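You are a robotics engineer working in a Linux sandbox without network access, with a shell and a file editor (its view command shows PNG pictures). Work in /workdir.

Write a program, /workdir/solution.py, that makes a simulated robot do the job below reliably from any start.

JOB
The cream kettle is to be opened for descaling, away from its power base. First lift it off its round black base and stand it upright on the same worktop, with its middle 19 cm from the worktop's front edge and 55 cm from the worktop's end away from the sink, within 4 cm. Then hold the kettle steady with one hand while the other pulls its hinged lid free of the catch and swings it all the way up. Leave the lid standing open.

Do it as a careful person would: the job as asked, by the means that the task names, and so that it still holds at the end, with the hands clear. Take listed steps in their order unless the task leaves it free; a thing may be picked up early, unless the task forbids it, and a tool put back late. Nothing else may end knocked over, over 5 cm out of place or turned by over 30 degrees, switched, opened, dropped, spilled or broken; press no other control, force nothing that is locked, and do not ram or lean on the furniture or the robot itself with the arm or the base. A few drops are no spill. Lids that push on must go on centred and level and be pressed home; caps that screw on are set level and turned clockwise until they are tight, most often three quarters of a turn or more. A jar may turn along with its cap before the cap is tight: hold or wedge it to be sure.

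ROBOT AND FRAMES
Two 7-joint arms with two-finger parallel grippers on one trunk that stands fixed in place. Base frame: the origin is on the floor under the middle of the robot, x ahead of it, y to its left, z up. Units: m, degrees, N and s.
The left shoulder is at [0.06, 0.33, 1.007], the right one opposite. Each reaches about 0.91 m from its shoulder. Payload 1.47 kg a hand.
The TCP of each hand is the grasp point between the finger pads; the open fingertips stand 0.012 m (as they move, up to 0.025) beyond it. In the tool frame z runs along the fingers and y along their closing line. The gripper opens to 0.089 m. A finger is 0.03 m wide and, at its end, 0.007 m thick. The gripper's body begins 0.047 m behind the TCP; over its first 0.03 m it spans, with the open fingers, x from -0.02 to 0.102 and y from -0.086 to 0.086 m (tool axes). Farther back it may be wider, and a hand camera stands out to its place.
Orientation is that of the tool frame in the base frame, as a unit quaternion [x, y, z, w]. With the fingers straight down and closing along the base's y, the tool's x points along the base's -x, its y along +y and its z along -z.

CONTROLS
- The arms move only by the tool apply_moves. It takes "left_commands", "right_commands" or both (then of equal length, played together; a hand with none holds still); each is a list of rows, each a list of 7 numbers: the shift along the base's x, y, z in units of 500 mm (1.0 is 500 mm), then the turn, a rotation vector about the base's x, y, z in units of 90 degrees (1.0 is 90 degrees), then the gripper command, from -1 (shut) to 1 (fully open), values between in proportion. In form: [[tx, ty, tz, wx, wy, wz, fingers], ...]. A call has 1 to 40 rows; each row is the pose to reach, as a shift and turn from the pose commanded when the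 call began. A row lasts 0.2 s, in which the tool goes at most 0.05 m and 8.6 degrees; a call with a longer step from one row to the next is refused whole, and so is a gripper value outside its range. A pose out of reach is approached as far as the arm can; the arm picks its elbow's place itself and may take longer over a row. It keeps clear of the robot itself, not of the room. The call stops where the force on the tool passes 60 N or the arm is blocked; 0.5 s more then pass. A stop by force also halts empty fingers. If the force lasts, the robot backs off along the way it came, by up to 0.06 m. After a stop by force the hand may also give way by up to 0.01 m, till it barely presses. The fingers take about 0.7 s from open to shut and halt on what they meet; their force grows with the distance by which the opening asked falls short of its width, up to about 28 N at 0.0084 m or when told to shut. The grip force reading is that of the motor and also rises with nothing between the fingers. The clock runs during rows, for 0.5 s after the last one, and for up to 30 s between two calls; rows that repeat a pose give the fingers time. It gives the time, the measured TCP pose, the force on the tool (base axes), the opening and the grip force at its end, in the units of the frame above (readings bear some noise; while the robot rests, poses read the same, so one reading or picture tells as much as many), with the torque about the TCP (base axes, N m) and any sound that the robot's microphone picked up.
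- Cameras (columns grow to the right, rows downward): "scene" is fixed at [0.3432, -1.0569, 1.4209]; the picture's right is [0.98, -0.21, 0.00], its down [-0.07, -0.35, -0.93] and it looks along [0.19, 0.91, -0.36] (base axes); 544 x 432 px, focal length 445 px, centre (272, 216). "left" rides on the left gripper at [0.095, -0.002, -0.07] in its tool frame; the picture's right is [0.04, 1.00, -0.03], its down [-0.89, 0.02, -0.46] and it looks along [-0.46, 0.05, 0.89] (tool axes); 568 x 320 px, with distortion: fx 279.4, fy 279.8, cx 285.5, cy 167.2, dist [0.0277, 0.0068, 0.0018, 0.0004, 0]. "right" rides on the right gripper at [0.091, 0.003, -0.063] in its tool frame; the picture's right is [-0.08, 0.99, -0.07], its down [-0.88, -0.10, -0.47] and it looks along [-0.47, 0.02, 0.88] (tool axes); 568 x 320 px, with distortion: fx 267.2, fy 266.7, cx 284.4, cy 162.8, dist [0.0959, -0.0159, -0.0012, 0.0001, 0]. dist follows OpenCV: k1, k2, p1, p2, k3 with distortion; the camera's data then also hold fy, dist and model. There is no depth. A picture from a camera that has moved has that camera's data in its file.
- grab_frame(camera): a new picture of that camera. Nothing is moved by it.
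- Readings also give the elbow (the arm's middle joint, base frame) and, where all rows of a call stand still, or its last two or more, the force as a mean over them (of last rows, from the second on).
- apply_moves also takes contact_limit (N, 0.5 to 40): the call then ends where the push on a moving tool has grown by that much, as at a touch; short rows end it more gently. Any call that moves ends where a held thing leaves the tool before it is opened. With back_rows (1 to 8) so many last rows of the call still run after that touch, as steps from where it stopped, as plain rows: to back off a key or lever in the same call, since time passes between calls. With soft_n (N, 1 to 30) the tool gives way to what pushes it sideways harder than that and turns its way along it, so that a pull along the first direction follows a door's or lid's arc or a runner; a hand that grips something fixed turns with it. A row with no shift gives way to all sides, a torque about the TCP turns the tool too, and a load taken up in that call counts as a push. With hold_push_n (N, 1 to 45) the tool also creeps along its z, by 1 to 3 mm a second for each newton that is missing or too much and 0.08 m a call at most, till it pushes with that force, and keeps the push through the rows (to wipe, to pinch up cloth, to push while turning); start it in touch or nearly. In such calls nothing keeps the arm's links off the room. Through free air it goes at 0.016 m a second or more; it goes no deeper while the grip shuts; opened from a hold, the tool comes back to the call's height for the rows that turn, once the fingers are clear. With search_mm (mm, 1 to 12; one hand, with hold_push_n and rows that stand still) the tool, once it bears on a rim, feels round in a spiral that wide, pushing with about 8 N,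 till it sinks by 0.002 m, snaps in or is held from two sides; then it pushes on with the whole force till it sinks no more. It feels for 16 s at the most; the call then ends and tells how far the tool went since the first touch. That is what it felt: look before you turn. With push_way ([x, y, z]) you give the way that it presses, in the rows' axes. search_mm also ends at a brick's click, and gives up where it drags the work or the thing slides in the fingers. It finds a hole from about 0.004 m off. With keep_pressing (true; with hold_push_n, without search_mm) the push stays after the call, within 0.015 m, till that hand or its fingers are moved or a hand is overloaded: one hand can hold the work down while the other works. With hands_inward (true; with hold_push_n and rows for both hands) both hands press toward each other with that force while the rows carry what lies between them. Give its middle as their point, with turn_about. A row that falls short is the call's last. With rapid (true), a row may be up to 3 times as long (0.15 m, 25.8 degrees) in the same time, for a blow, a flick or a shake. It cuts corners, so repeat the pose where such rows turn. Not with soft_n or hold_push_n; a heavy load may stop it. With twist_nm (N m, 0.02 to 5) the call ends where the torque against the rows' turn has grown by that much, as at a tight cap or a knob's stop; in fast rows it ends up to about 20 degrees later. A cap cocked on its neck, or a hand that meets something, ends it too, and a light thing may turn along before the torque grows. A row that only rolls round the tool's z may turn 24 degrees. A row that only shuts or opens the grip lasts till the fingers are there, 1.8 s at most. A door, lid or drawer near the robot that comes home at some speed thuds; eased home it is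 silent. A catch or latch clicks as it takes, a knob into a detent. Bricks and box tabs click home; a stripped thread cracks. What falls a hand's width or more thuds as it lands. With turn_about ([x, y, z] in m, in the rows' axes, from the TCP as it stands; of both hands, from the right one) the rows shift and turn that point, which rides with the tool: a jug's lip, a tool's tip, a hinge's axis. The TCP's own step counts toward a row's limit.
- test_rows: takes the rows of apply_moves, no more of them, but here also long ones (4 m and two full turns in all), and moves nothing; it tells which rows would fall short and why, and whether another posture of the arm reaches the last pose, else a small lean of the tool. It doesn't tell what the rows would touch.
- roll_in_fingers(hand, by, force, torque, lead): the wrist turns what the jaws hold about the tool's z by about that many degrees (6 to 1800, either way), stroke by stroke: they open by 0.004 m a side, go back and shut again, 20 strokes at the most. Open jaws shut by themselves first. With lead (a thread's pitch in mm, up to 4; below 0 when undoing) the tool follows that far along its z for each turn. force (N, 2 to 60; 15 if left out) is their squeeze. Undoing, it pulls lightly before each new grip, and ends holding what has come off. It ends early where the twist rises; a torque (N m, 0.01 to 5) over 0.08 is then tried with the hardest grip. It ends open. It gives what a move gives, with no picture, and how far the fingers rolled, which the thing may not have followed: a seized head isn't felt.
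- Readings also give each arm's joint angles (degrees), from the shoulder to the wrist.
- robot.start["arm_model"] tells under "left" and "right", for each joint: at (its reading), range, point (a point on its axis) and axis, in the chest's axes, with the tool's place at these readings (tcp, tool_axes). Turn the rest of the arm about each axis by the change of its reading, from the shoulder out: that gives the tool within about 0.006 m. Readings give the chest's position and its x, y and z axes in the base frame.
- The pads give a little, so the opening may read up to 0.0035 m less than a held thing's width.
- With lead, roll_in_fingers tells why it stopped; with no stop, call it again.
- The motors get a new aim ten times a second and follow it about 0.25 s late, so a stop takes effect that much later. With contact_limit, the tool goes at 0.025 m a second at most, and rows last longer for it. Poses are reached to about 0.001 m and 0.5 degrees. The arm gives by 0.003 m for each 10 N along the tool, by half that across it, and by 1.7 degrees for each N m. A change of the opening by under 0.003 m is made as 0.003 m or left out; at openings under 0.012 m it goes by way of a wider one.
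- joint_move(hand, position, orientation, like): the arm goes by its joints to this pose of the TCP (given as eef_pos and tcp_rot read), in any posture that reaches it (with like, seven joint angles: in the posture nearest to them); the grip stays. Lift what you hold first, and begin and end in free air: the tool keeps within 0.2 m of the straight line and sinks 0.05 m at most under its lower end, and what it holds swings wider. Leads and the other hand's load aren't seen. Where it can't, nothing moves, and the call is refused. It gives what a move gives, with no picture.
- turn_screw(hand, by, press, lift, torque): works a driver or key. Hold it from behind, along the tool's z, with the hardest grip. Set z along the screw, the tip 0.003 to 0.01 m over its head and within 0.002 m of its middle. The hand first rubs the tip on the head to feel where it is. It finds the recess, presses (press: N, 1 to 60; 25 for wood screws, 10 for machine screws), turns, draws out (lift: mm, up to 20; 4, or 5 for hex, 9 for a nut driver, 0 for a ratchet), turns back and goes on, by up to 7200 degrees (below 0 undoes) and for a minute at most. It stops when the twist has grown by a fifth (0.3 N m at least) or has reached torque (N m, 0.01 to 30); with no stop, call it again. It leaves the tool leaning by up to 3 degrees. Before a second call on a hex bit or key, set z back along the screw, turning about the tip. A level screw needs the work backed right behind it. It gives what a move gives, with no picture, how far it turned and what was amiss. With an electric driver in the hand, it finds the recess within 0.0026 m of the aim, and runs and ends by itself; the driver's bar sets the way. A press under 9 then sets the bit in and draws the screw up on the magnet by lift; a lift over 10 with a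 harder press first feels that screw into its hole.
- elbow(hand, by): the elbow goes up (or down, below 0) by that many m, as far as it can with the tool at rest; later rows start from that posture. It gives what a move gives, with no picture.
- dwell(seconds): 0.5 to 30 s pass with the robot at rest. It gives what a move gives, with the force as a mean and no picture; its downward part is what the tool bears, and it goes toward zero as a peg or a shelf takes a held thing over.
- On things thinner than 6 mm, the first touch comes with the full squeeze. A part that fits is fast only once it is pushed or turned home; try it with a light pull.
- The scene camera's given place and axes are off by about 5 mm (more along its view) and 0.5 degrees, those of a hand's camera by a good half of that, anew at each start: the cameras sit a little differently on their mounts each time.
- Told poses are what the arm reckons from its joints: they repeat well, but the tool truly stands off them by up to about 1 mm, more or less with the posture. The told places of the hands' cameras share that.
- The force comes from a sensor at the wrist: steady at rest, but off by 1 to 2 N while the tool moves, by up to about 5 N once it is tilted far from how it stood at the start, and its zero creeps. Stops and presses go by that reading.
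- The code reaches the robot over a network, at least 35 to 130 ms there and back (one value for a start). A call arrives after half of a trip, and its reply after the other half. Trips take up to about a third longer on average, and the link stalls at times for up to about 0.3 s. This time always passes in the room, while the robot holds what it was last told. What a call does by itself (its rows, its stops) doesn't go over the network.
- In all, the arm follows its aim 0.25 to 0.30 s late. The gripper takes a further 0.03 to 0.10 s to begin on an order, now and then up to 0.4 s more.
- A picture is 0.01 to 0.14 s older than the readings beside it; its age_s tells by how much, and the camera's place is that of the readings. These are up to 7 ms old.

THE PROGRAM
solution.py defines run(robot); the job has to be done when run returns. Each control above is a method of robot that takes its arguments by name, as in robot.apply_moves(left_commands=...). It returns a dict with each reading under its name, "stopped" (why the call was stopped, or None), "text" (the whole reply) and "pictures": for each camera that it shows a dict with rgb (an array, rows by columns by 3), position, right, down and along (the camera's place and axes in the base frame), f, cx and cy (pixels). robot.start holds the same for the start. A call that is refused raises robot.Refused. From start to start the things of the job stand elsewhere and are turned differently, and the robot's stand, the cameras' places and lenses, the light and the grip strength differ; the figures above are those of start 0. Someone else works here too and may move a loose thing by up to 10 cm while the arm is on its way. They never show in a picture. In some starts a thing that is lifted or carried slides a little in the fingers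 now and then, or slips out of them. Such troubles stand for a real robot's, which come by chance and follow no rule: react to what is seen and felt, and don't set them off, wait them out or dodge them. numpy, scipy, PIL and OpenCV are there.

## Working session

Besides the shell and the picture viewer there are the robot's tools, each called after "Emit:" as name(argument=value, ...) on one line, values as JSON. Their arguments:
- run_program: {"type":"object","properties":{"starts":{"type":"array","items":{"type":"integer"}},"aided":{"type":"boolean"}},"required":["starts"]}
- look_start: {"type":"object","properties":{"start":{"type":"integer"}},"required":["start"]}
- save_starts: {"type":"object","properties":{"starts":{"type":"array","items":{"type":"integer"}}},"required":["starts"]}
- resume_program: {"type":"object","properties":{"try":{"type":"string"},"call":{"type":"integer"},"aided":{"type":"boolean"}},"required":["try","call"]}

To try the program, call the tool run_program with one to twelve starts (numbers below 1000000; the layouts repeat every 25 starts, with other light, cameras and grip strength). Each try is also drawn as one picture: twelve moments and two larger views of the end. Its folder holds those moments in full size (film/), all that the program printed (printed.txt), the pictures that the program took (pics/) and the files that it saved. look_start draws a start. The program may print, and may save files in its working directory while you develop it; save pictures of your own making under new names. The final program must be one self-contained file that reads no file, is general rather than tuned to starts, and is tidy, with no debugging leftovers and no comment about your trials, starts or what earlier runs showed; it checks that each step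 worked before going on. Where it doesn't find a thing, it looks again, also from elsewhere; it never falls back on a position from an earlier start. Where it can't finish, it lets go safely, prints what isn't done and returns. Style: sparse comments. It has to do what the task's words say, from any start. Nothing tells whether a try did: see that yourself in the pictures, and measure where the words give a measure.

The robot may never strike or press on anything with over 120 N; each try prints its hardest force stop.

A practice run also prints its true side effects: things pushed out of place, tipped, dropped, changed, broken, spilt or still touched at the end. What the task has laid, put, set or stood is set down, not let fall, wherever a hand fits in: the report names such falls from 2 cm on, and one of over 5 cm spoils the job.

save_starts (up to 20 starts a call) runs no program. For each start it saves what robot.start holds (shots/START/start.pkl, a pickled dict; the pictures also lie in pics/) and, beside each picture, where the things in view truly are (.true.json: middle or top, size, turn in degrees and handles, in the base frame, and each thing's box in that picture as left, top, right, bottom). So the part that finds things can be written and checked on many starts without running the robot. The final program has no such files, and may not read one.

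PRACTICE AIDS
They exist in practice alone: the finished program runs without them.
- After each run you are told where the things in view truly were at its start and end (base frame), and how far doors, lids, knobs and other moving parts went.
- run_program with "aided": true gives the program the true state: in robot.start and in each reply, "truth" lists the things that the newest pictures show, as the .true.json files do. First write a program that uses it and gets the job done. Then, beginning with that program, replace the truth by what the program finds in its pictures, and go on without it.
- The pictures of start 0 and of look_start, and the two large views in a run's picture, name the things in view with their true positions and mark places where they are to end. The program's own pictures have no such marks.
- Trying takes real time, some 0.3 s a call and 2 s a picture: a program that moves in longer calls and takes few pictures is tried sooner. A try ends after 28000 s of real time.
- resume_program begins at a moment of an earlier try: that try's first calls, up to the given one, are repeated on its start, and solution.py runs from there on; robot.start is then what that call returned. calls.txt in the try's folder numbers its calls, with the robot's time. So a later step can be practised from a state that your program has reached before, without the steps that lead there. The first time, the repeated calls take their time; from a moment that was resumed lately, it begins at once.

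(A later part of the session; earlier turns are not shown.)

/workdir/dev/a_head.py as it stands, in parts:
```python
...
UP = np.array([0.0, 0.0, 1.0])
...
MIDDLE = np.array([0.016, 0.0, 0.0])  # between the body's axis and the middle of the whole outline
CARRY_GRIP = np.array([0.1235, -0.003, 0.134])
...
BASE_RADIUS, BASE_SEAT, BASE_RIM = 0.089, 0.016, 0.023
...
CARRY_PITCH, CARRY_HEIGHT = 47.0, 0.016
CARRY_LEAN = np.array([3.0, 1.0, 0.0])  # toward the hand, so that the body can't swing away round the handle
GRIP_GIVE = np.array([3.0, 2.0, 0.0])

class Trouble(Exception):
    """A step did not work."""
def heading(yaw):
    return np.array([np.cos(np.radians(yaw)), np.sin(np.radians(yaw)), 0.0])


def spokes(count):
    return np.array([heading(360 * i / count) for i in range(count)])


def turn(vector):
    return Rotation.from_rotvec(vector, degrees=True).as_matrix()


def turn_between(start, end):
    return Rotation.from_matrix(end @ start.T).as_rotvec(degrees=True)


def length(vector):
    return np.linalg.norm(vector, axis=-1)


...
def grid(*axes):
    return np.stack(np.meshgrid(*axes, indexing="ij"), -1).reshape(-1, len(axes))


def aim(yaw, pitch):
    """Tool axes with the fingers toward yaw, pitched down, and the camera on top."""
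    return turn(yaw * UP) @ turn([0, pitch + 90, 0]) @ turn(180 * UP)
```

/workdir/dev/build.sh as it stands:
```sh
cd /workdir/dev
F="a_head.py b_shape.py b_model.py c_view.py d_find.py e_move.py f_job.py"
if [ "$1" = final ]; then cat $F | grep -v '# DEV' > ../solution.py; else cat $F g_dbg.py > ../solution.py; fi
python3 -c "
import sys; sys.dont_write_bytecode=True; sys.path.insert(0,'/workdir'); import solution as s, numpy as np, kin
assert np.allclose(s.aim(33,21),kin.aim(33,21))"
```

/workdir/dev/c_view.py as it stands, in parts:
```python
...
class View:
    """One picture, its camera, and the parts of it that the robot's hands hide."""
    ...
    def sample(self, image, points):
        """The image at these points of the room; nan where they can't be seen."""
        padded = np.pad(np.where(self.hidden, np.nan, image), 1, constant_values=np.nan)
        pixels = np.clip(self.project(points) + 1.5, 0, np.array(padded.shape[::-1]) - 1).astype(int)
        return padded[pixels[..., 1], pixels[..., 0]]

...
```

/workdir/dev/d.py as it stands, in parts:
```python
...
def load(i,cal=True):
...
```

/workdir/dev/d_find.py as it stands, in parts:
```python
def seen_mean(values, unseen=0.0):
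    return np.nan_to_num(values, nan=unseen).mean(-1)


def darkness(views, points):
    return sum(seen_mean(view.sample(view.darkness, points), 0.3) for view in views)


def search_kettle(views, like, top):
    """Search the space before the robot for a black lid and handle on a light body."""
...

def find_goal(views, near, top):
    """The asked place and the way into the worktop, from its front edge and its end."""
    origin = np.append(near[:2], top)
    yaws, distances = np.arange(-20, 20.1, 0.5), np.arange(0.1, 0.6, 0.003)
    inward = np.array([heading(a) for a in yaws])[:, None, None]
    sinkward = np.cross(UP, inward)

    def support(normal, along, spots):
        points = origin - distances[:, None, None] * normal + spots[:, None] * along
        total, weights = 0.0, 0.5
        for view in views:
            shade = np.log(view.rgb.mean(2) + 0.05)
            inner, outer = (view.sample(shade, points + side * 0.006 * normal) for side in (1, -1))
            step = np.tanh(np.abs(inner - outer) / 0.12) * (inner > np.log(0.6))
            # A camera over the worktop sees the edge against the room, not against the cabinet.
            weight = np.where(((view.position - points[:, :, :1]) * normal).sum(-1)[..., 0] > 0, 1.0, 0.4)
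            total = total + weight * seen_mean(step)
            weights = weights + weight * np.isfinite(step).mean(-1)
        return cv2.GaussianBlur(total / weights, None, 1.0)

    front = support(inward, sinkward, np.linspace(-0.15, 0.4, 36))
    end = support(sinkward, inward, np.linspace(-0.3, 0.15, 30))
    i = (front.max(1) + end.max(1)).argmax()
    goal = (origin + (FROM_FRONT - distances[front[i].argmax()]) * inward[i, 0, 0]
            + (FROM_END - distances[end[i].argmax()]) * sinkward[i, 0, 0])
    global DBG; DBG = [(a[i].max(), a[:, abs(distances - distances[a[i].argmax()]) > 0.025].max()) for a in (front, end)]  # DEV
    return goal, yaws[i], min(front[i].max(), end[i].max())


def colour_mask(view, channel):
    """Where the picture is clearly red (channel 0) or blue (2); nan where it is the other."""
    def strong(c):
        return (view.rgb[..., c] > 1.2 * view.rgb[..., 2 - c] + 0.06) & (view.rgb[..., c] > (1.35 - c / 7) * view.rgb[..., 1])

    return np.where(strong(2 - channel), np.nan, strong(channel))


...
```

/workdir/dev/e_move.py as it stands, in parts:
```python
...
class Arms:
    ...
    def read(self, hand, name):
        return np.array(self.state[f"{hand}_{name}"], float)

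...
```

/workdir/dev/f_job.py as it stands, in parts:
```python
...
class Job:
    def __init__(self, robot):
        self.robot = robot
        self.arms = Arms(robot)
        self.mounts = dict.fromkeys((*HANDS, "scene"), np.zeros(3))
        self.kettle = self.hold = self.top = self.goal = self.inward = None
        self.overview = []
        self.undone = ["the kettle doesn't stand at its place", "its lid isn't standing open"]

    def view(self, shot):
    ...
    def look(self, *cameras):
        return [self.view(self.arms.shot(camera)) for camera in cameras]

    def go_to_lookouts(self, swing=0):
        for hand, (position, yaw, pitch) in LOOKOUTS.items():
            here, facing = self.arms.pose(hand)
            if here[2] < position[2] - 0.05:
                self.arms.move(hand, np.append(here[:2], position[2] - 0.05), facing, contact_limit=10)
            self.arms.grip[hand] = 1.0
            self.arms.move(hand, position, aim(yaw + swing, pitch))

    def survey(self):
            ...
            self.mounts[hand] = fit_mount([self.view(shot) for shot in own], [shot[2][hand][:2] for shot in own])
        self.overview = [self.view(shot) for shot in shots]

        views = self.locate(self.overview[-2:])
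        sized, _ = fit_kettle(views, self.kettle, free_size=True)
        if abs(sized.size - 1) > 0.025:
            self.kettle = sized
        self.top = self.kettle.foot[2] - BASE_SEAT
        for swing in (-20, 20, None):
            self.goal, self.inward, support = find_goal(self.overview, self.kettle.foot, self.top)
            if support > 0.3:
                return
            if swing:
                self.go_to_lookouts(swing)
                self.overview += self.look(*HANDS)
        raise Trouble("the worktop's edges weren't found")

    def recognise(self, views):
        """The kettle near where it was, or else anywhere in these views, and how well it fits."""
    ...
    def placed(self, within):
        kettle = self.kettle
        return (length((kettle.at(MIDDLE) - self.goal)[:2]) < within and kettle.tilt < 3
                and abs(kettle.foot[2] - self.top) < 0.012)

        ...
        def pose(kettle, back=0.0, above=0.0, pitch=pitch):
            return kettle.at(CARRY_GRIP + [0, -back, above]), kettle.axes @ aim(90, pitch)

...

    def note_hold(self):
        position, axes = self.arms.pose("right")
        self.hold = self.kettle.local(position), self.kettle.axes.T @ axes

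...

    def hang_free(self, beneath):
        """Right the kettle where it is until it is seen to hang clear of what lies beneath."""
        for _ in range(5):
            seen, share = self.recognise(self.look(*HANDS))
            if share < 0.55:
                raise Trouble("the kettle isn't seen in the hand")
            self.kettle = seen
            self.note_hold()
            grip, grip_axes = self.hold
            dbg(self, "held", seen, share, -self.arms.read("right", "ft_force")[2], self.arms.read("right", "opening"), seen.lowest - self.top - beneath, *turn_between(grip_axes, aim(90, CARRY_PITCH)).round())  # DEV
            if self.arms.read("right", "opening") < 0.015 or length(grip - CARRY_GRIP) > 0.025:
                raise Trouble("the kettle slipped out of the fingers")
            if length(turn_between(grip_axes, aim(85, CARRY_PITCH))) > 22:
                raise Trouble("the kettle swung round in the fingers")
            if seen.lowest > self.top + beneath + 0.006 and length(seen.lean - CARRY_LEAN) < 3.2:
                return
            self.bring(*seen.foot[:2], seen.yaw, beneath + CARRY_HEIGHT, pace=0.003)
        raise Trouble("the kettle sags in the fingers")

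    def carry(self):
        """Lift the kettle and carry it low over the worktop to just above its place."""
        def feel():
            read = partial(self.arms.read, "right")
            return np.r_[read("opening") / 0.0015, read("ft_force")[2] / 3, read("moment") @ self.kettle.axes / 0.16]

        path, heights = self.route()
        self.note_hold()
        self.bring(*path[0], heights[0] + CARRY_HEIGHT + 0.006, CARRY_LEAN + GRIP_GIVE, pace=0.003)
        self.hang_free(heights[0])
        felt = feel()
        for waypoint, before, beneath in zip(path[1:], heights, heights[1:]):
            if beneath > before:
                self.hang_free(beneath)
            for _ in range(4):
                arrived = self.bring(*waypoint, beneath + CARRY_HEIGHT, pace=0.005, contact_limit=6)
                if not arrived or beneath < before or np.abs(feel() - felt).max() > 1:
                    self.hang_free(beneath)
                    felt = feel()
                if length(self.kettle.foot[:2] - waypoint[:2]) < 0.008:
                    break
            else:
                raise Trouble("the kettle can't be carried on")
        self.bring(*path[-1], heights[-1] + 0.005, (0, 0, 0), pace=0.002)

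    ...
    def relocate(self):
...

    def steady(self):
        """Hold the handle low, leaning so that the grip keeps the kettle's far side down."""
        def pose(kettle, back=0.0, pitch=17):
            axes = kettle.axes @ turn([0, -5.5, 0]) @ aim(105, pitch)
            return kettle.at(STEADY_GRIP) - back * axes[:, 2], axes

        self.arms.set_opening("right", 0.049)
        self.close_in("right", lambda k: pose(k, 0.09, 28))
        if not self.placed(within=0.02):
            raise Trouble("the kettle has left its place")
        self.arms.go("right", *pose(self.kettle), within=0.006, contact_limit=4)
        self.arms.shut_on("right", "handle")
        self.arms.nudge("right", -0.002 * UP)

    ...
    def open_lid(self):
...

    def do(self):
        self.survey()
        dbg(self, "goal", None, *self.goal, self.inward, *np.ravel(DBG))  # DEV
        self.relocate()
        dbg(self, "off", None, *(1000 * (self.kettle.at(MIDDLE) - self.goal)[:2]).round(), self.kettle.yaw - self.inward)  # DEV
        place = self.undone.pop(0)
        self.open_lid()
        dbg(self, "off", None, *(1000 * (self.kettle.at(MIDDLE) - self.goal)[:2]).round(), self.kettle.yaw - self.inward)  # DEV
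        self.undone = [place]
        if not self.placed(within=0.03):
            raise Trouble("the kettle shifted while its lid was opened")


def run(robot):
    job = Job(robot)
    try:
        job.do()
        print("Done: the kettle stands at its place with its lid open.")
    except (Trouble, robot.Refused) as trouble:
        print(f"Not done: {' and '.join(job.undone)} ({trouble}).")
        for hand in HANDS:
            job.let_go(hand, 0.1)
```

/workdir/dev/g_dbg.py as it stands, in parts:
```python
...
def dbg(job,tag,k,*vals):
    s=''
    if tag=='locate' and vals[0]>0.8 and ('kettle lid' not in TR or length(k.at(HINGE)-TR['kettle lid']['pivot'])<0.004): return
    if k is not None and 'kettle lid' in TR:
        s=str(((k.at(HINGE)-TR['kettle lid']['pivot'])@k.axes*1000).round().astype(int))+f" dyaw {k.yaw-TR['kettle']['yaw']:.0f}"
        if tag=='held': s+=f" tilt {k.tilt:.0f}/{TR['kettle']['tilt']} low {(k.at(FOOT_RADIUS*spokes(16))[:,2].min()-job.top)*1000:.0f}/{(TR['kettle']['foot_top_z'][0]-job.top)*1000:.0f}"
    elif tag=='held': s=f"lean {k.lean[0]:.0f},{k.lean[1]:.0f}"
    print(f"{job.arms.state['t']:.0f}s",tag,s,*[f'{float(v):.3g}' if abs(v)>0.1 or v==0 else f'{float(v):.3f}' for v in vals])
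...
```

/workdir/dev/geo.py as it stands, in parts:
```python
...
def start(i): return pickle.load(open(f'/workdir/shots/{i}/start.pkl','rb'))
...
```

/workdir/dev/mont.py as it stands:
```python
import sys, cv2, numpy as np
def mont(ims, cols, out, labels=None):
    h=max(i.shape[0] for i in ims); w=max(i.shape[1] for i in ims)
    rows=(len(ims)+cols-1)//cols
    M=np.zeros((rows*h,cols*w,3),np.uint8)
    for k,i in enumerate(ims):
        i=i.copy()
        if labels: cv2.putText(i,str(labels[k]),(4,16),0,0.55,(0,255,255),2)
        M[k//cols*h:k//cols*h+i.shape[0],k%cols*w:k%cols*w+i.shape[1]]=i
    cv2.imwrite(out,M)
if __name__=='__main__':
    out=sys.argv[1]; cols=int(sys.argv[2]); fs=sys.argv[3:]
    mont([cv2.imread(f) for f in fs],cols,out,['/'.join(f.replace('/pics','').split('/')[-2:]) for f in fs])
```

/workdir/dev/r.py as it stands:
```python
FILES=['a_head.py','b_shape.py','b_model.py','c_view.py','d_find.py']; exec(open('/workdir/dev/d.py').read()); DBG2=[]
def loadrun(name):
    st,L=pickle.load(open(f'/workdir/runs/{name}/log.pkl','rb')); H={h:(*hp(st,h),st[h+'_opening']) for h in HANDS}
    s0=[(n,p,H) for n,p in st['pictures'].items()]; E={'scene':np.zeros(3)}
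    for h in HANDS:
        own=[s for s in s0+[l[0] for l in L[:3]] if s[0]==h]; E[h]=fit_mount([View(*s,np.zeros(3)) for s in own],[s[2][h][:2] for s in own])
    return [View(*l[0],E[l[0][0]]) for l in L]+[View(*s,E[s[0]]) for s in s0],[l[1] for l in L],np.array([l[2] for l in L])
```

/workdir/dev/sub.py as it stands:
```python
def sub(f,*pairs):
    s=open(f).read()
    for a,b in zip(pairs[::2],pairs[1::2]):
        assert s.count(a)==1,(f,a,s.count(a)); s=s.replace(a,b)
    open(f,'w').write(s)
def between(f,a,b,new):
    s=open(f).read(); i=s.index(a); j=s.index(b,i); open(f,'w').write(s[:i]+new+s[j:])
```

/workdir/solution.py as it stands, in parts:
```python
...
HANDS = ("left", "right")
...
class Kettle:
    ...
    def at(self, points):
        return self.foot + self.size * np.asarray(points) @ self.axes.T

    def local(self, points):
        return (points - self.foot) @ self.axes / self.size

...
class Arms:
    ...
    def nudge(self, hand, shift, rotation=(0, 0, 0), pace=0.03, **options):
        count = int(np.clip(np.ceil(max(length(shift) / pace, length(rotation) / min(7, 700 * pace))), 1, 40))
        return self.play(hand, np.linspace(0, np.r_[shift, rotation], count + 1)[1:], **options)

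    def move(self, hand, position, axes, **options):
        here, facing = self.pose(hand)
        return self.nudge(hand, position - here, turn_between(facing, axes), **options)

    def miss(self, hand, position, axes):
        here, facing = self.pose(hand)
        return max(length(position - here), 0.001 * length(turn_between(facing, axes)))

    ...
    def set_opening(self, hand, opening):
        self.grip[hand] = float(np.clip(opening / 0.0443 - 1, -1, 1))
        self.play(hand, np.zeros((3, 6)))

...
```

View /workdir/dev/a.png

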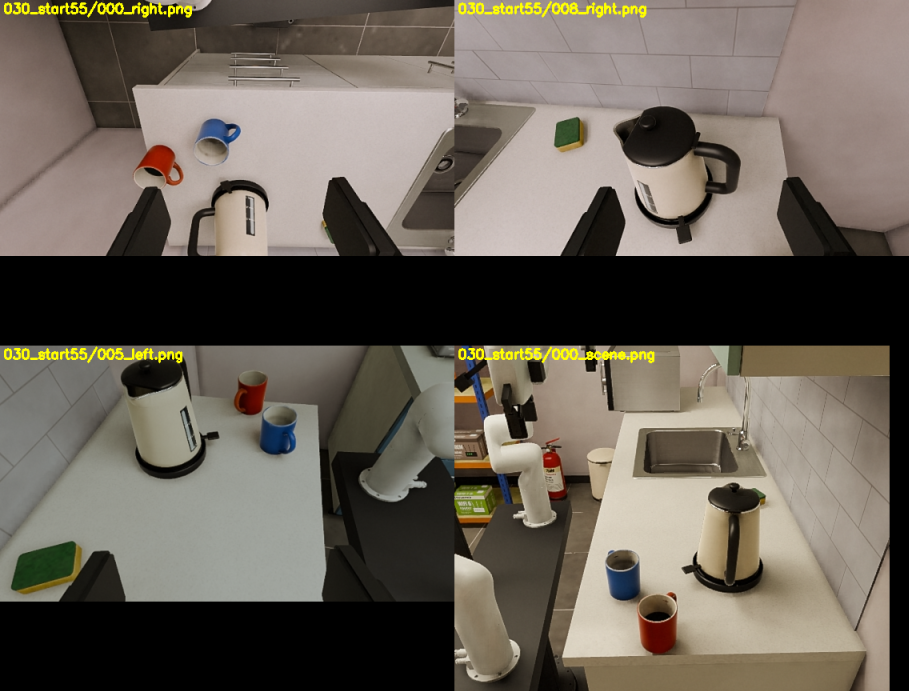

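```bash
cd /workdir/dev && cat d.py | head -20; ls ../shots | tr '\n' ' '; python3 - <<'E'
import json,glob,numpy as np
names=set()
for d in sorted(glob.glob('/workdir/shots/*'),key=lambda s:int(s.split('/')[-1])):
    T={}
    for f in glob.glob(d+'/pics/*.true.json'):
        j=json.load(open(f)); j=j if isinstance(j,list) else j.get('things',j)
        for t in j: T[t['name']]=t
    names|=set(T)
print(names)
E
cat > e6.py <<'E'
exec(open('/workdir/dev/r.py').read())
import glob,re,os
runs=sorted(glob.glob('/workdir/runs/018_*')+glob.glob('/workdir/runs/022_*')+glob.glob('/workdir/runs/029_start60')+glob.glob('/workdir/runs/030_start55'))
out=[]
for r in runs:
    V,_,_=loadrun(os.path.basename(r)); ov=V[-3:]+V[:3]
    k,sh=search_kettle(V[1:3]+[v for v in V[-3:] if v.camera=='scene'],None,None)
    out.append((os.path.basename(r),ov,k.foot))
import pickle; pickle.dump([(n,[v.__dict__ for v in ov],f) for n,ov,f in out],open('/tmp/ov.pkl','wb'))
E
python3 e6.py; ls -la /tmp/ov.pkl
```

```text
import pickle,glob,json,sys
exec(''.join(open('/workdir/dev/'+f).read() for f in FILES))
from mont import mont
np.set_printoptions(precision=1,suppress=True,linewidth=200)
RUNS=[25,26,27,28,29,32,33,34,35,37,38,39]
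def cam(p): return np.array(p['position']),np.column_stack([p[k] for k in ('right','down','along')])
def hp(st,h): return np.array(st[h+'_eef_pos']),Rotation.from_quat(st[h+'_tcp_rot']).as_matrix()
OPEN={6:.044,12:.0376,15:.0487,19:.04,20:.0487}
def true_kettle(T,on):
    k=T['kettle']; l=T['kettle lid']; a=l['axis']; yaw=(k['yaw']+2*(np.degrees(np.arctan2(a[1],a[0]))-90))/3; e=heading(yaw)
    f=(np.array(l['pivot'])-0.062*e-[0,0,0.199]+np.array(k['centre'])-0.0315*e-[0,0,0.098])/2
    return Kettle(f,turn(yaw*UP),on_base=on,lid=l['now'],seat=np.array(T.get('kettle base',{'centre':[2,0,0]})['centre'])+0.0045*UP)
def load(i,cal=True):
    st=pickle.load(open(f'/workdir/shots/{i}/start.pkl','rb')); L=pickle.load(open(f'/workdir/runs/012_start{i}/log.pkl','rb'))
    M={}
    for h in HANDS:
        p,R=hp(st,h); c,C=cam(st['pictures'][h]); M[h]=(C.T@(p-c),C.T@R)
    H={h:(*hp(st,h),.0887) for h in HANDS}; raw=[]; T={}; K=[]
    s0=[(n,st['pictures'][n],dict(H)) for n in ('left','right','scene')]
    for k,o in enumerate(L):
0 1 10 11 12 13 14 2 25 26 27 28 29 3 32 33 34 35 37 38 39 4 5 6 7 8 9 {'kettle lid', 'kettle', 'mug', 'right worktop'}
-rw-r--r-- 1 agent agent 480499732 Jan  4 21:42 /tmp/ov.pkl
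```

```bash
cd /workdir/dev && cat > e7.py <<'E'
exec(open('/workdir/dev/r.py').read())
D=pickle.load(open('/tmp/ov.pkl','rb'))
def mk(d): v=View.__new__(View); v.__dict__=d; return v
ims=[]
for n,ov,f in D:
    ov=[mk(d) for d in ov]; top=f[2]-BASE_SEAT
    goal,yaw,s=find_goal(ov,f,top)
    # sponge
    spots=grid(np.arange(0.3,1.0,0.005),np.arange(-0.3,0.5,0.005),[top+0.03]); sc=0
    for v in ov:
        g=((v.rgb[...,1]>1.3*v.rgb[...,0])&(v.rgb[...,1]>1.3*v.rgb[...,2])&(v.rgb[...,1]>0.15)).astype(np.float32)
        sc=sc+np.nan_to_num(v.sample(g,spots))
    sp=spots[sc>=max(2,sc.max()-1)]; rel=(sp-goal)@turn(yaw*UP)
    a,b=heading(yaw),heading(yaw+90); ds=np.arange(-0.3,0.2,0.003); P=goal+(ds[:,None,None]-0.55)*b+np.linspace(-0.17,0.38,40)[:,None]*a
    prof=[]
    for v in ov:
        shade=np.log(v.rgb.mean(2)+0.05); i,o=(v.sample(shade,P+s*0.006*b) for s in (1,-1)); prof.append(seen_mean(np.tanh(np.abs(i-o)/0.12)*(i>np.log(0.6))))
    prof=np.array(prof); t=prof.sum(0); j=np.where(abs(ds)>0.025,t,0).argmax(); i=np.where(abs(ds)<0.01,t,0).argmax()
    print(n[4:],'sponge min d %.2f at'%length(rel[:,:2]).min(),(rel.mean(0)[:2]*100).round(),'true',(prof[:,i]*10).round().astype(int),'2nd %.2f'%ds[j],(prof[:,j]*10).round().astype(int))
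print([v.camera for v in ov])
E
python3 e7.py
```

```text
start50 sponge min d 0.29 at [31. 14.] true [ 1  4 10  6  5  3] 2nd 0.19 [1 4 2 2 2 3]
start51 sponge min d 0.32 at [35. 12.] true [6 5 5 5 5 6] 2nd 0.15 [3 3 2 4 4 1]
start52 sponge min d 0.31 at [34. 10.] true [10  4  5  6  5  3] 2nd 0.20 [2 5 3 3 3 1]
start55 sponge min d 0.28 at [31.  4.] true [9 3 0 5 4 2] 2nd 0.19 [2 4 0 3 3 3]
start56 sponge min d 0.26 at [28.  8.] true [7 8 4 6 4 5] 2nd 0.10 [2 3 3 4 4 1]
start62 sponge min d 0.29 at [30. 13.] true [8 7 4 5 5 6] 2nd 0.17 [3 3 1 2 2 3]
start34 sponge min d 0.30 at [34.  8.] true [3 5 7 6 5 5] 2nd 0.17 [2 4 1 3 2 2]
start39 sponge min d 0.27 at [32.  1.] true [4 9 5 5 4 6] 2nd 0.20 [2 5 2 4 3 1]
start53 sponge min d 0.34 at [36. 15.] true [ 9 10  5  5  5  6] 2nd 0.18 [4 4 1 2 2 3]Traceback (most recent call last):
  File "/workdir/dev/e7.py", line 19, in <module>
    print(n[4:],'sponge min d %.2f at'%length(rel[:,:2]).min(),(rel.mean(0)[:2]*100).round(),'true',(prof[:,i]*10).round().astype(int),'2nd %.2f'%ds[j],(prof[:,j]*10).round().astype(int))
                                       ~~~~~~~~~~~~~~~~~~~~~^^
    return umr_minimum(a, axis, None, out, keepdims, initial, where)
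ValueError: zero-size array to reduction operation minimum which has no identity
```

```bash
cd /workdir/dev && cat > e8.py <<'E'
exec(open('/workdir/dev/r.py').read())
D=pickle.load(open('/tmp/ov.pkl','rb'))
def mk(d): v=View.__new__(View); v.__dict__=d; return v
src=open('/workdir/dev/d_find.py').read(); src=src[src.index('def find_goal'):src.index('def colour_mask')]
old="step = np.tanh(np.abs(inner - outer) / 0.12) * (inner > np.log(0.6))"
VAR={'a':old,
'b':"ragged = np.abs(np.gradient(inner, axis=-1)) + np.abs(np.gradient(outer, axis=-1))\n            step = np.tanh((np.abs(inner - outer) - ragged).clip(0) / 0.12) * (inner > np.log(0.6))",
'c':"ragged = np.abs(np.gradient(inner, axis=-1)) + np.abs(np.gradient(outer, axis=-1))\n            step = np.tanh((np.abs(inner - outer) - 1.5*ragged).clip(0) / 0.07) * (inner > np.log(0.6))"}
R={}
for name,new in VAR.items():
    exec(src.replace(old,new)); R[name]=[]
    for n,ov,f in D:
        goal,yaw,s=find_goal([mk(d) for d in ov],f,f[2]-BASE_SEAT); R[name].append([*goal[:2],yaw,*np.ravel(DBG)])
    r=R[name]=np.array(R[name]); np.set_printoptions(precision=3)
    print(name,'max change',np.abs(r-R['a'])[:,:3].max(0),'front min',r[:,3].min().round(2),'2nd max',r[:,4].max().round(2),'ratio',(r[:,3]/r[:,4]).min().round(2),'| end min',r[:,5].min().round(2),r[:,6].max().round(2),(r[:,5]/r[:,6]).min().round(2))
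E
python3 e8.py
```

```text
a max change [0. 0. 0.] front min 0.56 2nd max 0.39 ratio 1.63 | end min 0.41 0.42 1.23
b max change [0.003 0.002 0.5  ] front min 0.48 2nd max 0.3 ratio 2.46 | end min 0.26 0.26 1.64
c max change [0.003 0.003 0.5  ] front min 0.51 2nd max 0.28 ratio 2.61 | end min 0.25 0.25 1.64
```

```bash
cd /workdir/dev && python3 - <<'E'
from sub import *
sub('d_find.py','''            step = np.tanh(np.abs(inner - outer) / 0.12) * (inner > np.log(0.6))
''','''            ragged = np.abs(np.gradient([inner, outer], axis=-1)).sum(0)
            step = np.tanh((np.abs(inner - outer) - 1.3 * ragged).clip(0) / 0.08) * (inner > np.log(0.6))
''',
'''    global DBG; DBG = [(a[i].max(), a[:, abs(distances - distances[a[i].argmax()]) > 0.025].max()) for a in (front, end)]  # DEV
    return goal, yaws[i], min(front[i].max(), end[i].max())
''','''    leads = [edge[i].max() - edge[:, abs(distances - distances[edge[i].argmax()]) > 0.025].max() for edge in (front, end)]
    global DBG; DBG = leads  # DEV
    return goal, yaws[i], min(leads)
''',
'''"""The asked place and the way into the worktop, from its front edge and its end."""''','''"""The asked place, the way into the worktop, and how clearly its front edge and end stand out."""''')
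sub('f_job.py','''        for swing in (-20, 20, None):
            self.goal, self.inward, support = find_goal(self.overview, self.kettle.foot, self.top)
            if support > 0.3:
                return
''','''        for swing in (-20, 20, None):
            self.goal, self.inward, lead = find_goal(self.overview, self.kettle.foot, self.top)
            if lead > (0.1 if swing else 0.03):
                return
''')
E
cat > e8.py <<'E'
exec(open('/workdir/dev/r.py').read())
D=pickle.load(open('/tmp/ov.pkl','rb'))
def mk(d): v=View.__new__(View); v.__dict__=d; return v
for n,ov,f in D:
    goal,yaw,s=find_goal([mk(d) for d in ov],f,f[2]-BASE_SEAT); print(n[9:],'%.2f %.2f'%tuple(DBG),end='; ')
E
python3 e8.py
```

```text
50 0.50 0.25; 51 0.37 0.30; 52 0.55 0.34; 55 0.41 0.11; 56 0.44 0.35; 62 0.49 0.22; 34 0.51 0.35; 39 0.52 0.28; 53 0.48 0.37; 54 0.45 0.25; 57 0.43 0.44; 58 0.49 0.19; 59 0.46 0.39; 61 0.36 0.41; 63 0.55 0.29; 64 0.45 0.37; 81 0.49 0.36; 85 0.39 0.38; 60 0.33 0.25; 55 0.38 0.10; 
```

```bash
cd /workdir/dev && python3 - <<'E'
from sub import *
sub('f_job.py','''                self.overview += self.look(*HANDS)
''','''                self.overview += self.look(*HANDS)
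                self.go_to_lookouts()
''')
E
cat > h1.py <<'E'
_fg=find_goal; CNT={'g':0,'b':0,'c':0}
def find_goal(*a):
    g,y,s=_fg(*a); CNT['g']+=1; print('lead',round(s,2),end=' '); return g,y,(0 if CNT['g']<2 else s)
_bring=Job.bring
def bring(self,*a,**k):
    ok=_bring(self,*a,**k)
    if 'contact_limit' in k:
        CNT['b']+=1
        if CNT['b']==2+int(self.robot.start['right_eef_pos'][0]*1e4)%4:
            print('DROP at',CNT['b']); self.arms.set_opening('right',0.045); self.arms.set_opening('right',0)
    return ok
Job.bring=bring
_ci=Job.close_in
def close_in(self,hand,*st):
    CNT['c']+=1
    if CNT['c']==1:
        d=0.09*heading(int(self.robot.start['right_eef_pos'][1]*1e4)*77); print('SHIFT',d*100); self.kettle=replace(self.kettle,foot=self.kettle.foot+d,seat=self.kettle.seat+d)
    return _ci(self,hand,*st)
Job.close_in=close_in
E
bash build.sh && cat h1.py >> ../solution.py && echo built
```

```text
built
```

Emit:
run_program(starts=[75,77,78,83], aided=true)

```text
start 75: the program ran to its end; ended at 233 s after 141 calls; force stops 0; side effects: kettle base was pushed out of place; picture: runs/031_start75/film.png
truly, at the start (base frame, m): kettle middle [0.686, -0.264, 1.02], turned -73.0 degrees; right worktop top [0.644, -0.116, 0.906], turned -93.0 degrees; kettle lid middle [0.679, -0.237, 1.121], turned to -0.0 degrees (shut 0.0, open 82.0); mug middle [0.511, -0.197, 0.953], turned 134.0 degrees
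truly, at the end (base frame, m): kettle middle [0.524, 0.053, 1.004], turned -110.0 degrees; right worktop top [0.644, -0.116, 0.906], turned -93.0 degrees; kettle lid middle [0.517, 0.032, 1.162], turned to 82.0 degrees (shut 0.0, open 82.0); kettle switch middle [0.425, 0.064, 0.928], turned to 0.0 degrees (shut 0.0, open 14.0); mug middle [0.508, -0.197, 0.953], turned 133.0 degrees; mug middle [0.529, -0.324, 0.953], turned 19.0 degrees
truly, parts that move: kettle lid turns from 0 (shut) to 82 (open) degrees: -0 at the start, -0 to 82 on the way, 82 at the end; kettle switch turns from 0 (shut) to 14 (open) degrees: 0 at the start, 0 to 0 on the way, 0 at the end
lead 0.26 lead 0.26 18s goal  0.529 0.063 0.906 -3 0.616 0.265
SHIFT [4.2 7.9 0. ]
40s path  0.000 0.074 4
44s held [ 2  1 -1] dyaw 1 tilt 0/1 low 31/30 0.992 14 0.028 0.008 -6 -2 9
46s held [1 0 1] dyaw 0 tilt 3/3 low 36/34 1 13.9 0.028 0.013 -6 -2 9
DROP at 5
63s held [0 0 0] dyaw -0 tilt 9/9 low -1/-6 0.986 6.1 0.035 -0.024 -14 -10 -3
67s held [0 0 1] dyaw 0 tilt 4/4 low 38/34 0.958 13.3 0.035 0.015 -22 -9 7
Setting the kettle down: the kettle swung round in the fingers.
115s path  0.013 0.074 4
120s held [ 3  0 -1] dyaw 0 tilt 1/1 low 30/30 0.971 14.3 0.028 0.007 -5 -3 9
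135s held [ 3  1 -3] dyaw -0 tilt 3/3 low 10/10 0.994 14.1 0.028 0.010 -6 -4 9
166s off  1 4 -108
18 (80, 36, 1) (80, 8, 3) (80, 36, 1)
233s lid  79 81
233s off  -0 4 -108
Done: the kettle stands at its place with its lid open.

start 77: the program ran to its end; ended at 250 s after 171 calls; force stops 0; side effects: kettle base was pushed out of place; picture: runs/031_start77/film.png
truly, at the start (base frame, m): kettle middle [0.686, -0.254, 1.017], turned -92.0 degrees; right worktop top [0.639, -0.127, 0.904], turned -93.0 degrees; kettle lid middle [0.688, -0.226, 1.118], turned to -0.0 degrees (shut 0.0, open 82.0); mug middle [0.463, -0.182, 0.951], turned 72.0 degrees
truly, at the end (base frame, m): kettle middle [0.525, 0.037, 1.001], turned -110.0 degrees; right worktop top [0.639, -0.127, 0.904], turned -93.0 degrees; kettle lid middle [0.518, 0.016, 1.16], turned to 81.9 degrees (shut 0.0, open 82.0); kettle switch middle [0.426, 0.047, 0.925], turned to 0.0 degrees (shut 0.0, open 14.0); mug middle [0.463, -0.182, 0.951], turned 72.0 degrees; mug middle [0.489, -0.333, 0.951], turned 81.0 degrees; top drawer middle [0.573, -0.18, 0.78], slid to 0.0 (shut 0.0, open 0.475)
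truly, parts that move: kettle lid turns from 0 (shut) to 82 (open) degrees: -0 at the start, -0 to 82 on the way, 81.9 at the end; tap spout turns from 0 (shut) to 60 (open) degrees: 0 at the start, 0 to 0 on the way, 0 at the end; kettle switch turns from 0 (shut) to 14 (open) degrees: 0 at the start, 0 to 0 on the way, 0 at the end; top drawer slides from 0 (shut) to 475 (open) mm: 0 at the start, 0 to 0 on the way, 0 at the end; second drawer slides from 0 (shut) to 475 (open) mm: 0 at the start, 0 to 0 on the way, 0 at the end
lead 0.23 lead 0.27 17s goal  0.527 0.048 0.904 -2.5 0.499 0.267
SHIFT [6.5 6.3 0. ]
38s path  0.034 0.036 4
42s held [ 0 -1  2] dyaw 0 tilt 3/3 low 25/22 0.927 12.6 0.030 0.002 -6 -6 11
45s held [ 0 -2  2] dyaw 1 tilt 1/1 low 33/31 0.995 13.3 0.032 0.010 -9 -8 12
47s held [-1 -2  3] dyaw -0 tilt 3/2 low 36/32 0.995 12.4 0.032 0.013 -10 -8 14
DROP at 5
63s held [ 1 -2  3] dyaw -0 tilt 11/10 low 3/-5 0.977 -0.7 0.028 -0.020 -6 -16 26
Setting the kettle down: the kettle swung round in the fingers.
89s path  0.034 0.035 4
94s held [ 0 -1  2] dyaw -0 tilt 4/2 low 23/24 0.989 9.1 0.027 0.000 -4 -3 9
95s held [ 2 -1  1] dyaw 0 tilt 7/7 low 13/10 0.877 12.1 0.036 -0.010 -7 -12 12
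98s held [ 5 -1  1] dyaw -0 tilt 1/2 low 35/31 0.957 13.2 0.040 0.012 -10 -15 17
101s held [ 3 -1  1] dyaw 0 tilt 2/2 low 40/39 0.978 13.2 0.040 0.017 -11 -16 18
Setting the kettle down: the kettle swung round in the fingers.
138s path  -0.005 0.035 4
142s held [ 1 -2  2] dyaw 0 tilt 4/3 low 28/25 0.965 13.8 0.026 0.005 -2 -1 8
144s held [ 2 -1  2] dyaw -0 tilt 4/3 low 39/34 0.972 13.3 0.026 0.016 -3 -1 8
156s held [ 1 -1  1] dyaw -0 tilt 3/2 low 33/33 0.989 13.3 0.027 0.010 -3 -3 7
161s held [-1 -1  3] dyaw -0 tilt 3/3 low 13/8 0.986 13 0.027 0.013 -3 -3 8
173s held [ 0 -1  2] dyaw -1 tilt 1/1 low 10/8 0.991 13.1 0.028 0.010 -6 -3 9
189s off  1 3 -107
18 (0, 36, 2) (80, -4, 3) (81, 23, 2)
250s lid  82 82
250s off  2 3 -107
Done: the kettle stands at its place with its lid open.

start 78: the program ran to its end; ended at 257 s after 170 calls; force stops 0; side effects: none; picture: runs/031_start78/film.png
truly, at the start (base frame, m): kettle middle [0.671, -0.197, 1.025], turned -85.0 degrees; right worktop top [0.625, -0.057, 0.911], turned -89.0 degrees; kettle lid middle [0.669, -0.169, 1.125], turned to -0.0 degrees (shut 0.0, open 82.0); mug middle [0.484, -0.144, 0.958], turned 84.0 degrees; mug middle [0.497, -0.296, 0.958], turned 62.0 degrees
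truly, at the end (base frame, m): kettle middle [0.497, 0.103, 1.009], turned -105.0 degrees; right worktop top [0.625, -0.057, 0.911], turned -89.0 degrees; kettle lid middle [0.492, 0.082, 1.167], turned to 81.9 degrees (shut 0.0, open 82.0); kettle switch middle [0.398, 0.104, 0.933], turned to 0.0 degrees (shut 0.0, open 14.0); mug middle [0.484, -0.144, 0.958], turned 84.0 degrees; mug middle [0.482, -0.3, 0.958], turned 62.0 degrees; kettle base middle [0.663, -0.161, 0.922], turned -81.0 degrees
truly, parts that move: kettle lid turns from 0 (shut) to 82 (open) degrees: -0 at the start, -0 to 82 on the way, 81.9 at the end; tap spout turns from 0 (shut) to 60 (open) degrees: 0 at the start, 0 to 0 on the way, 0 at the end; kettle switch turns from 0 (shut) to 14 (open) degrees: 0 at the start, 0 to 0 on the way, 0 at the end
lead 0.33 lead 0.34 16s goal  0.5 0.116 0.91 0.5 0.578 0.341
SHIFT [ 8.8 -1.7  0. ]
37s path  0.034 0.063 5
42s held [ 2  1 -1] dyaw -1 tilt 4/4 low 21/20 0.993 11.1 0.031 -0.002 -6 -6 7
44s held [0 0 0] dyaw -0 tilt 0/1 low 36/35 1 10.9 0.030 0.013 -10 -7 11
47s held [-3 -2  1] dyaw 1 tilt 5/5 low 24/23 0.934 10.5 0.036 0.001 -13 -13 17
50s held [ 0 -1  1] dyaw 0 tilt 2/2 low 36/33 0.955 10.5 0.036 0.013 -15 -13 17
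Setting the kettle down: the kettle swung round in the fingers.
86s path  -0.001 0.063 5
91s held [-1 -1  3] dyaw 0 tilt 4/4 low 39/33 0.986 10.5 0.025 0.016 -3 -1 6
DROP at 2
100s held [-1 -1  1] dyaw -1 tilt 2/3 low 16/13 0.978 -0.100 0.025 -0.007 -8 -1 3
104s held [0 0 1] dyaw -1 tilt 7/7 low 18/15 0.905 5.1 0.029 -0.005 -14 -9 8
107s held [0 0 0] dyaw 0 tilt 6/6 low 15/12 0.961 4.9 0.030 -0.008 -20 -16 7
Setting the kettle down: the kettle swung round in the fingers.
138s path  0.030 0.066 6
143s held [0 0 1] dyaw 0 tilt 3/4 low 38/33 1 10.5 0.025 0.015 -4 -0 7
166s held [ 2  0 -1] dyaw -0 tilt 4/3 low 10/9 0.955 10.8 0.025 0.010 -3 -0 7
192s off  0 3 -106
19 (0, 106, 4) (79, 24, 2) (80, 38, 1)
256s lid  81 82
256s off  -0 2 -106
Done: the kettle stands at its place with its lid open.

start 83: the program ran to its end; ended at 201 s after 127 calls; force stops 0; side effects: kettle base was pushed out of place; picture: runs/031_start83/film.png
truly, at the start (base frame, m): kettle middle [0.709, -0.212, 1.03], turned -66.0 degrees; right worktop top [0.633, -0.066, 0.916], turned -91.0 degrees; kettle lid middle [0.698, -0.186, 1.13], turned to -0.0 degrees (shut 0.0, open 82.0); mug middle [0.436, -0.207, 0.963], turned 89.0 degrees
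truly, at the end (base frame, m): kettle middle [0.51, 0.097, 1.014], turned -109.0 degrees; right worktop top [0.633, -0.066, 0.916], turned -91.0 degrees; kettle lid middle [0.503, 0.076, 1.172], turned to 82.0 degrees (shut 0.0, open 82.0); kettle switch middle [0.41, 0.106, 0.938], turned to 0.0 degrees (shut 0.0, open 14.0); mug middle [0.436, -0.207, 0.963], turned 89.0 degrees
truly, parts that move: kettle lid turns from 0 (shut) to 82 (open) degrees: -0 at the start, -0 to 82 on the way, 82 at the end; kettle switch turns from 0 (shut) to 14 (open) degrees: 0 at the start, 0 to 0 on the way, 0 at the end
lead 0.19 lead 0.22 17s goal  0.513 0.109 0.916 -1 0.532 0.223
SHIFT [-0. -9.  0.]
39s path  0.069 0.115 5
43s held [ 0 -1  3] dyaw 0 tilt 4/4 low 39/33 1 10.7 0.025 0.016 -3 -0 6
DROP at 5
60s held [0 0 1] dyaw 0 tilt 0/0 low -1/-0 0.929 0.2 0 -0.024 -6 -1 17
Setting the kettle down: the kettle slipped out of the fingers.
87s path  0.074 0.115 5
92s held [ 0 -1  2] dyaw 0 tilt 4/4 low 39/33 1 10.8 0.025 0.016 -3 -1 7
102s held [ 0 -1  0] dyaw -0 tilt 4/3 low 33/31 0.994 11.3 0.025 0.010 -2 -1 6
106s held [ 0 -1  0] dyaw -0 tilt 3/3 low 11/10 0.98 10.1 0.025 0.011 -3 -1 6
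134s off  2 3 -108
19 (0, 112, 5) (81, 26, 2) (82, 42, 1)
201s lid  82 81
201s off  3 3 -108
Done: the kettle stands at its place with its lid open.
```

```bash
cd /workdir && cat > dev/bs.py <<'E'
import pickle,sys,numpy as np
for r in sys.argv[1:]:
    st,L=pickle.load(open(f'/workdir/runs/{r}/log.pkl','rb')); last=None; print(r)
    for (c,p,h),T,t in L:
        if 'kettle base' in T:
            b=T['kettle base']; v=np.r_[np.array(b['centre'])*1000,b['yaw']]
            if last is None or np.abs(v-last).max()>2:
                k=T['kettle']; ax=np.array(k['centre'][:2])-0.0315*np.array([np.cos(np.radians(k['yaw'])),np.sin(np.radians(k['yaw']))])
                print(' ',t,v.round(),'tilt',b.get('tilt'),'kettle axis',(ax*1000).round(),k['yaw']); last=v
print(b)
E
python3 dev/bs.py 031_start75 031_start77 031_start83 031_start78
```

```text
031_start75
  7.6 [ 678. -234.  917.  -74.] tilt 0 kettle axis [ 677. -234.] -73.0
  44.3 [ 673. -239.  917.  -74.] tilt 0 kettle axis [ 650. -252.] -65.0
  62.7 [ 666. -303.  917.  -55.] tilt 0 kettle axis [ 711. -113.] -90.0
  120.3 [ 666. -313.  917.  -55.] tilt 0 kettle axis [ 638. -150.] -67.0
031_start77
  7.9 [ 692. -224.  915.  -87.] tilt 0 kettle axis [ 687. -223.] -92.0
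  42.0 [ 686. -226.  915.  -86.] tilt 0 kettle axis [ 650. -235.] -81.0
  62.9 [ 703. -265.  915.  -86.] tilt 0 kettle axis [ 641. -114.] -90.0
  95.3 [ 704. -269.  915.  -85.] tilt 0 kettle axis [ 610. -155.] -78.0
  120.6 [ 720. -280.  915.  -82.] tilt 0 kettle axis [ 587. -188.] -65.0
031_start83
  7.3 [ 694. -178.  927.  -74.] tilt 0 kettle axis [ 696. -183.] -66.0
  59.6 [ 738. -237.  927.  -72.] tilt 0 kettle axis [648. -90.] -70.0
031_start78
  7.2 [ 670. -161.  922.  -84.] tilt 0 kettle axis [ 668. -166.] -85.0
  100.5 [ 667. -160.  922.  -83.] tilt 0 kettle axis [ 655. -160.] -69.0
  106.7 [ 663. -161.  922.  -81.] tilt 0 kettle axis [ 642. -193.] -66.0
{'name': 'kettle base', 'centre': [0.663, -0.161, 0.922], 'size': [0.179, 0.179, 0.023], 'yaw': -81.0, 'tilt': 0, 'foot_top_z': [0.911, 0.934]}
```

View /workdir/runs/031_start83/film.png

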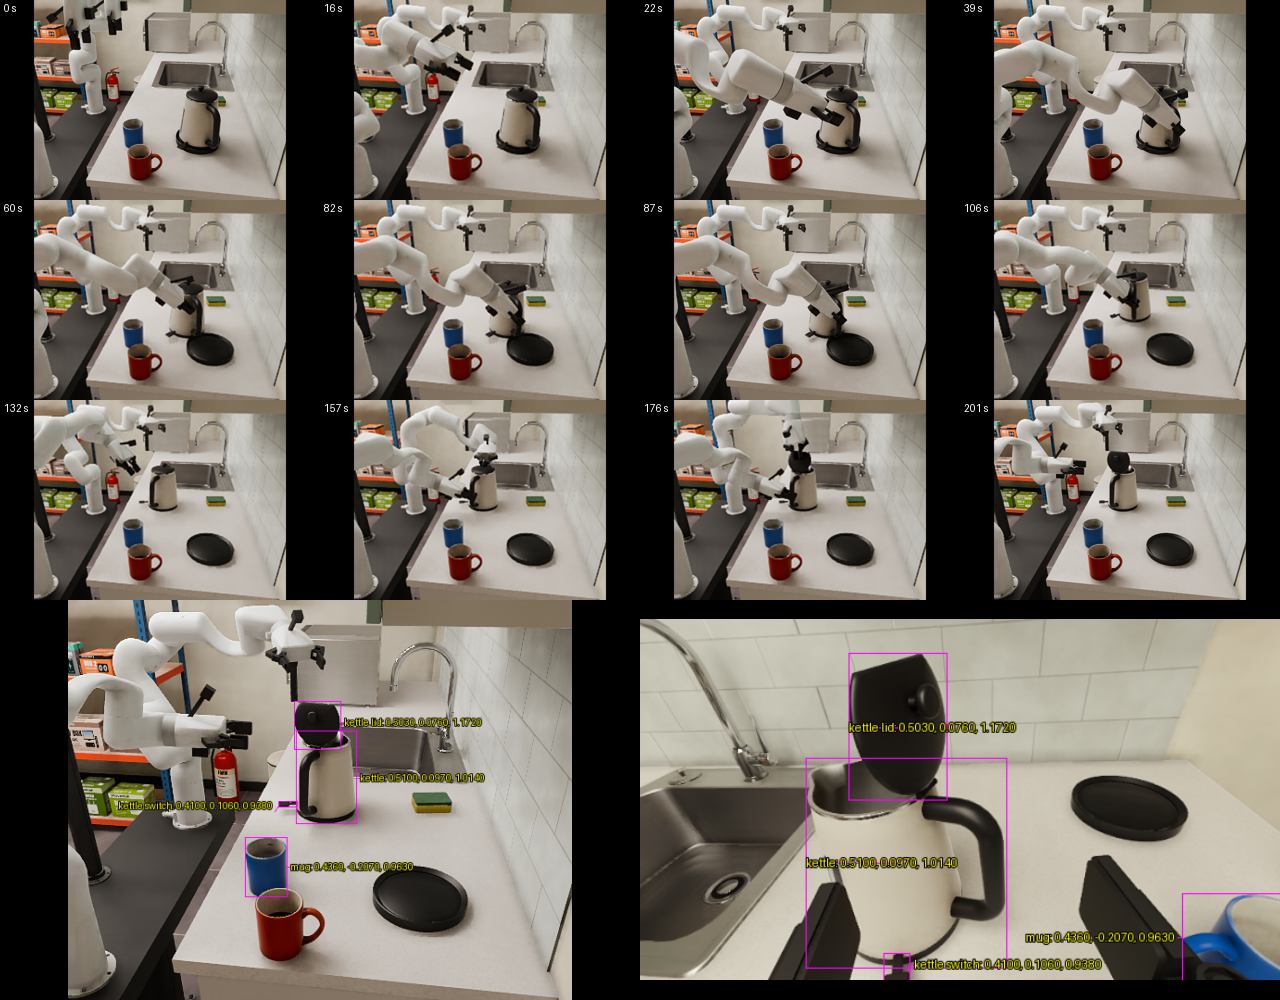

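```bash
cd /workdir/dev && python3 - <<'E'
from sub import *
sub('d_find.py','def colour_mask(view, channel):','''def find_base(views, near):
    """The middle of the empty base, a dark disc on the light worktop, and how clearly it is seen."""
    spots = near + grid(np.arange(-0.15, 0.15, 0.004), np.arange(-0.15, 0.15, 0.004), [0])
    inside, outside = (darkness(views, spots[:, None] + (BASE_RADIUS + r) * spokes(24)) for r in (-0.008, 0.015))
    return spots[(inside - outside).argmax()], (inside - outside).max() / len(views)


def colour_mask(view, channel):''')
sub('a_head.py','GRIP_GIVE = np.array([3.0, 2.0, 0.0])','GRIP_GIVE = np.array([-3.0, -2.0, 6.0])  # how the kettle turns in the pads as they take its weight')
between('f_job.py','    def note_hold(self):','    def bring(','''    def note_hold(self, give=(0, 0, 0)):
        position, axes = self.arms.pose("right")
        self.hold = self.kettle.local(position), (self.kettle.axes @ turn(give)).T @ axes

''')
between('f_job.py','    def hang_free(self, beneath):','    def carry(','''    def hang_free(self, beneath):
        """Right the kettle where it is until it is seen to hang clear of what lies beneath."""
        place = *self.kettle.foot[:2], self.kettle.yaw
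        for _ in range(6):
            seen, share = self.recognise(self.look(*HANDS))
            clear = share > 0.55 and seen.lowest > self.top + beneath + 0.006
            self.base_bumped |= beneath == BASE_RIM and not clear
            if share < 0.55:
                raise Trouble("the kettle isn't seen in the hand")
            self.kettle = seen
            self.note_hold()
            grip, grip_axes = self.hold
            dbg(self, "held", seen, share, -self.arms.read("right", "ft_force")[2], self.arms.read("right", "opening"), seen.lowest - self.top - beneath, *turn_between(grip_axes, aim(90, CARRY_PITCH)).round())  # DEV
            if self.arms.read("right", "opening") < 0.015 or length((grip - CARRY_GRIP)[:2]) > 0.025:
                raise Trouble("the kettle slipped out of the fingers")
            if clear and length(seen.lean - CARRY_LEAN) < 3.2:
                return
            if length(turn_between(grip_axes, aim(85, CARRY_PITCH))) > 32:
                raise Trouble("the kettle swung round in the fingers")
            self.bring(*(place if clear else (*seen.foot[:2], seen.yaw)), beneath + CARRY_HEIGHT, pace=0.003)
        raise Trouble("the kettle sags in the fingers")

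''')
sub('f_job.py','''        self.note_hold()
        self.bring(*path[0], heights[0] + CARRY_HEIGHT + 0.006, CARRY_LEAN + GRIP_GIVE, pace=0.003)
''','''        self.note_hold(GRIP_GIVE)
        self.bring(*path[0], heights[0] + CARRY_HEIGHT, pace=0.003)
''',
'''        self.overview = []
''','''        self.overview = []
        self.base_bumped = False
''',
'''    def steady(self):''','''    def restore_base(self):
        """Slide the base back with the fingertips if the slipping kettle has shoved it aside."""
        arms, seat, axes = self.arms, self.kettle.seat, aim(10, 55)
        for attempt in range(5):
            base, clarity = find_base(self.look("right", "scene"), seat)
            dbg(self, "base", None, clarity, *(1000 * (base - seat)[:2]).round())  # DEV
            if clarity > 0.5 and length(base - seat) < 0.028:
                return True
            if clarity > 0.5 and 0 < attempt < 4:
                touch = base - axes @ [-0.015, 0, 0.025]
                arms.set_opening("right", 0.0)
                arms.move("right", touch + 0.12 * UP, axes)
                if not arms.move("right", touch - 0.01 * UP, axes, contact_limit=3) and arms.miss("right", touch, axes) < 0.015:
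                    arms.nudge("right", seat - base, pace=0.003, hold_push_n=8, push_way=[0, 0, -1])
            self.go_to_lookouts()
        return False

    def steady(self):''')
between('f_job.py','    def do(self):','def run(robot):','''    def do(self):
        self.survey()
        dbg(self, "goal", None, *self.goal, self.inward, *np.ravel(DBG))  # DEV
        self.relocate()
        dbg(self, "off", None, *(1000 * (self.kettle.at(MIDDLE) - self.goal)[:2]).round(), self.kettle.yaw - self.inward)  # DEV
        place = self.undone.pop(0)
        if self.base_bumped and not self.restore_base():
            print("The base isn't seen back at its place.")
        self.open_lid()
        self.undone = [place]
        if not self.placed(within=0.03):
            raise Trouble("the kettle shifted while its lid was opened")


''')
sub('g_dbg.py',"""    if k is not None and 'kettle lid' in TR:""","""    if k is not None and 'kettle lid' in TR and tag!='held':""")
s=open('h1.py').read(); open('h2.py','w').write("CNT={'b':0}\n"+s[s.index('_bring=Job'):s.index('_ci=Job')])
E
bash build.sh && cat h2.py >> ../solution.py && echo built
```

```text
built
```

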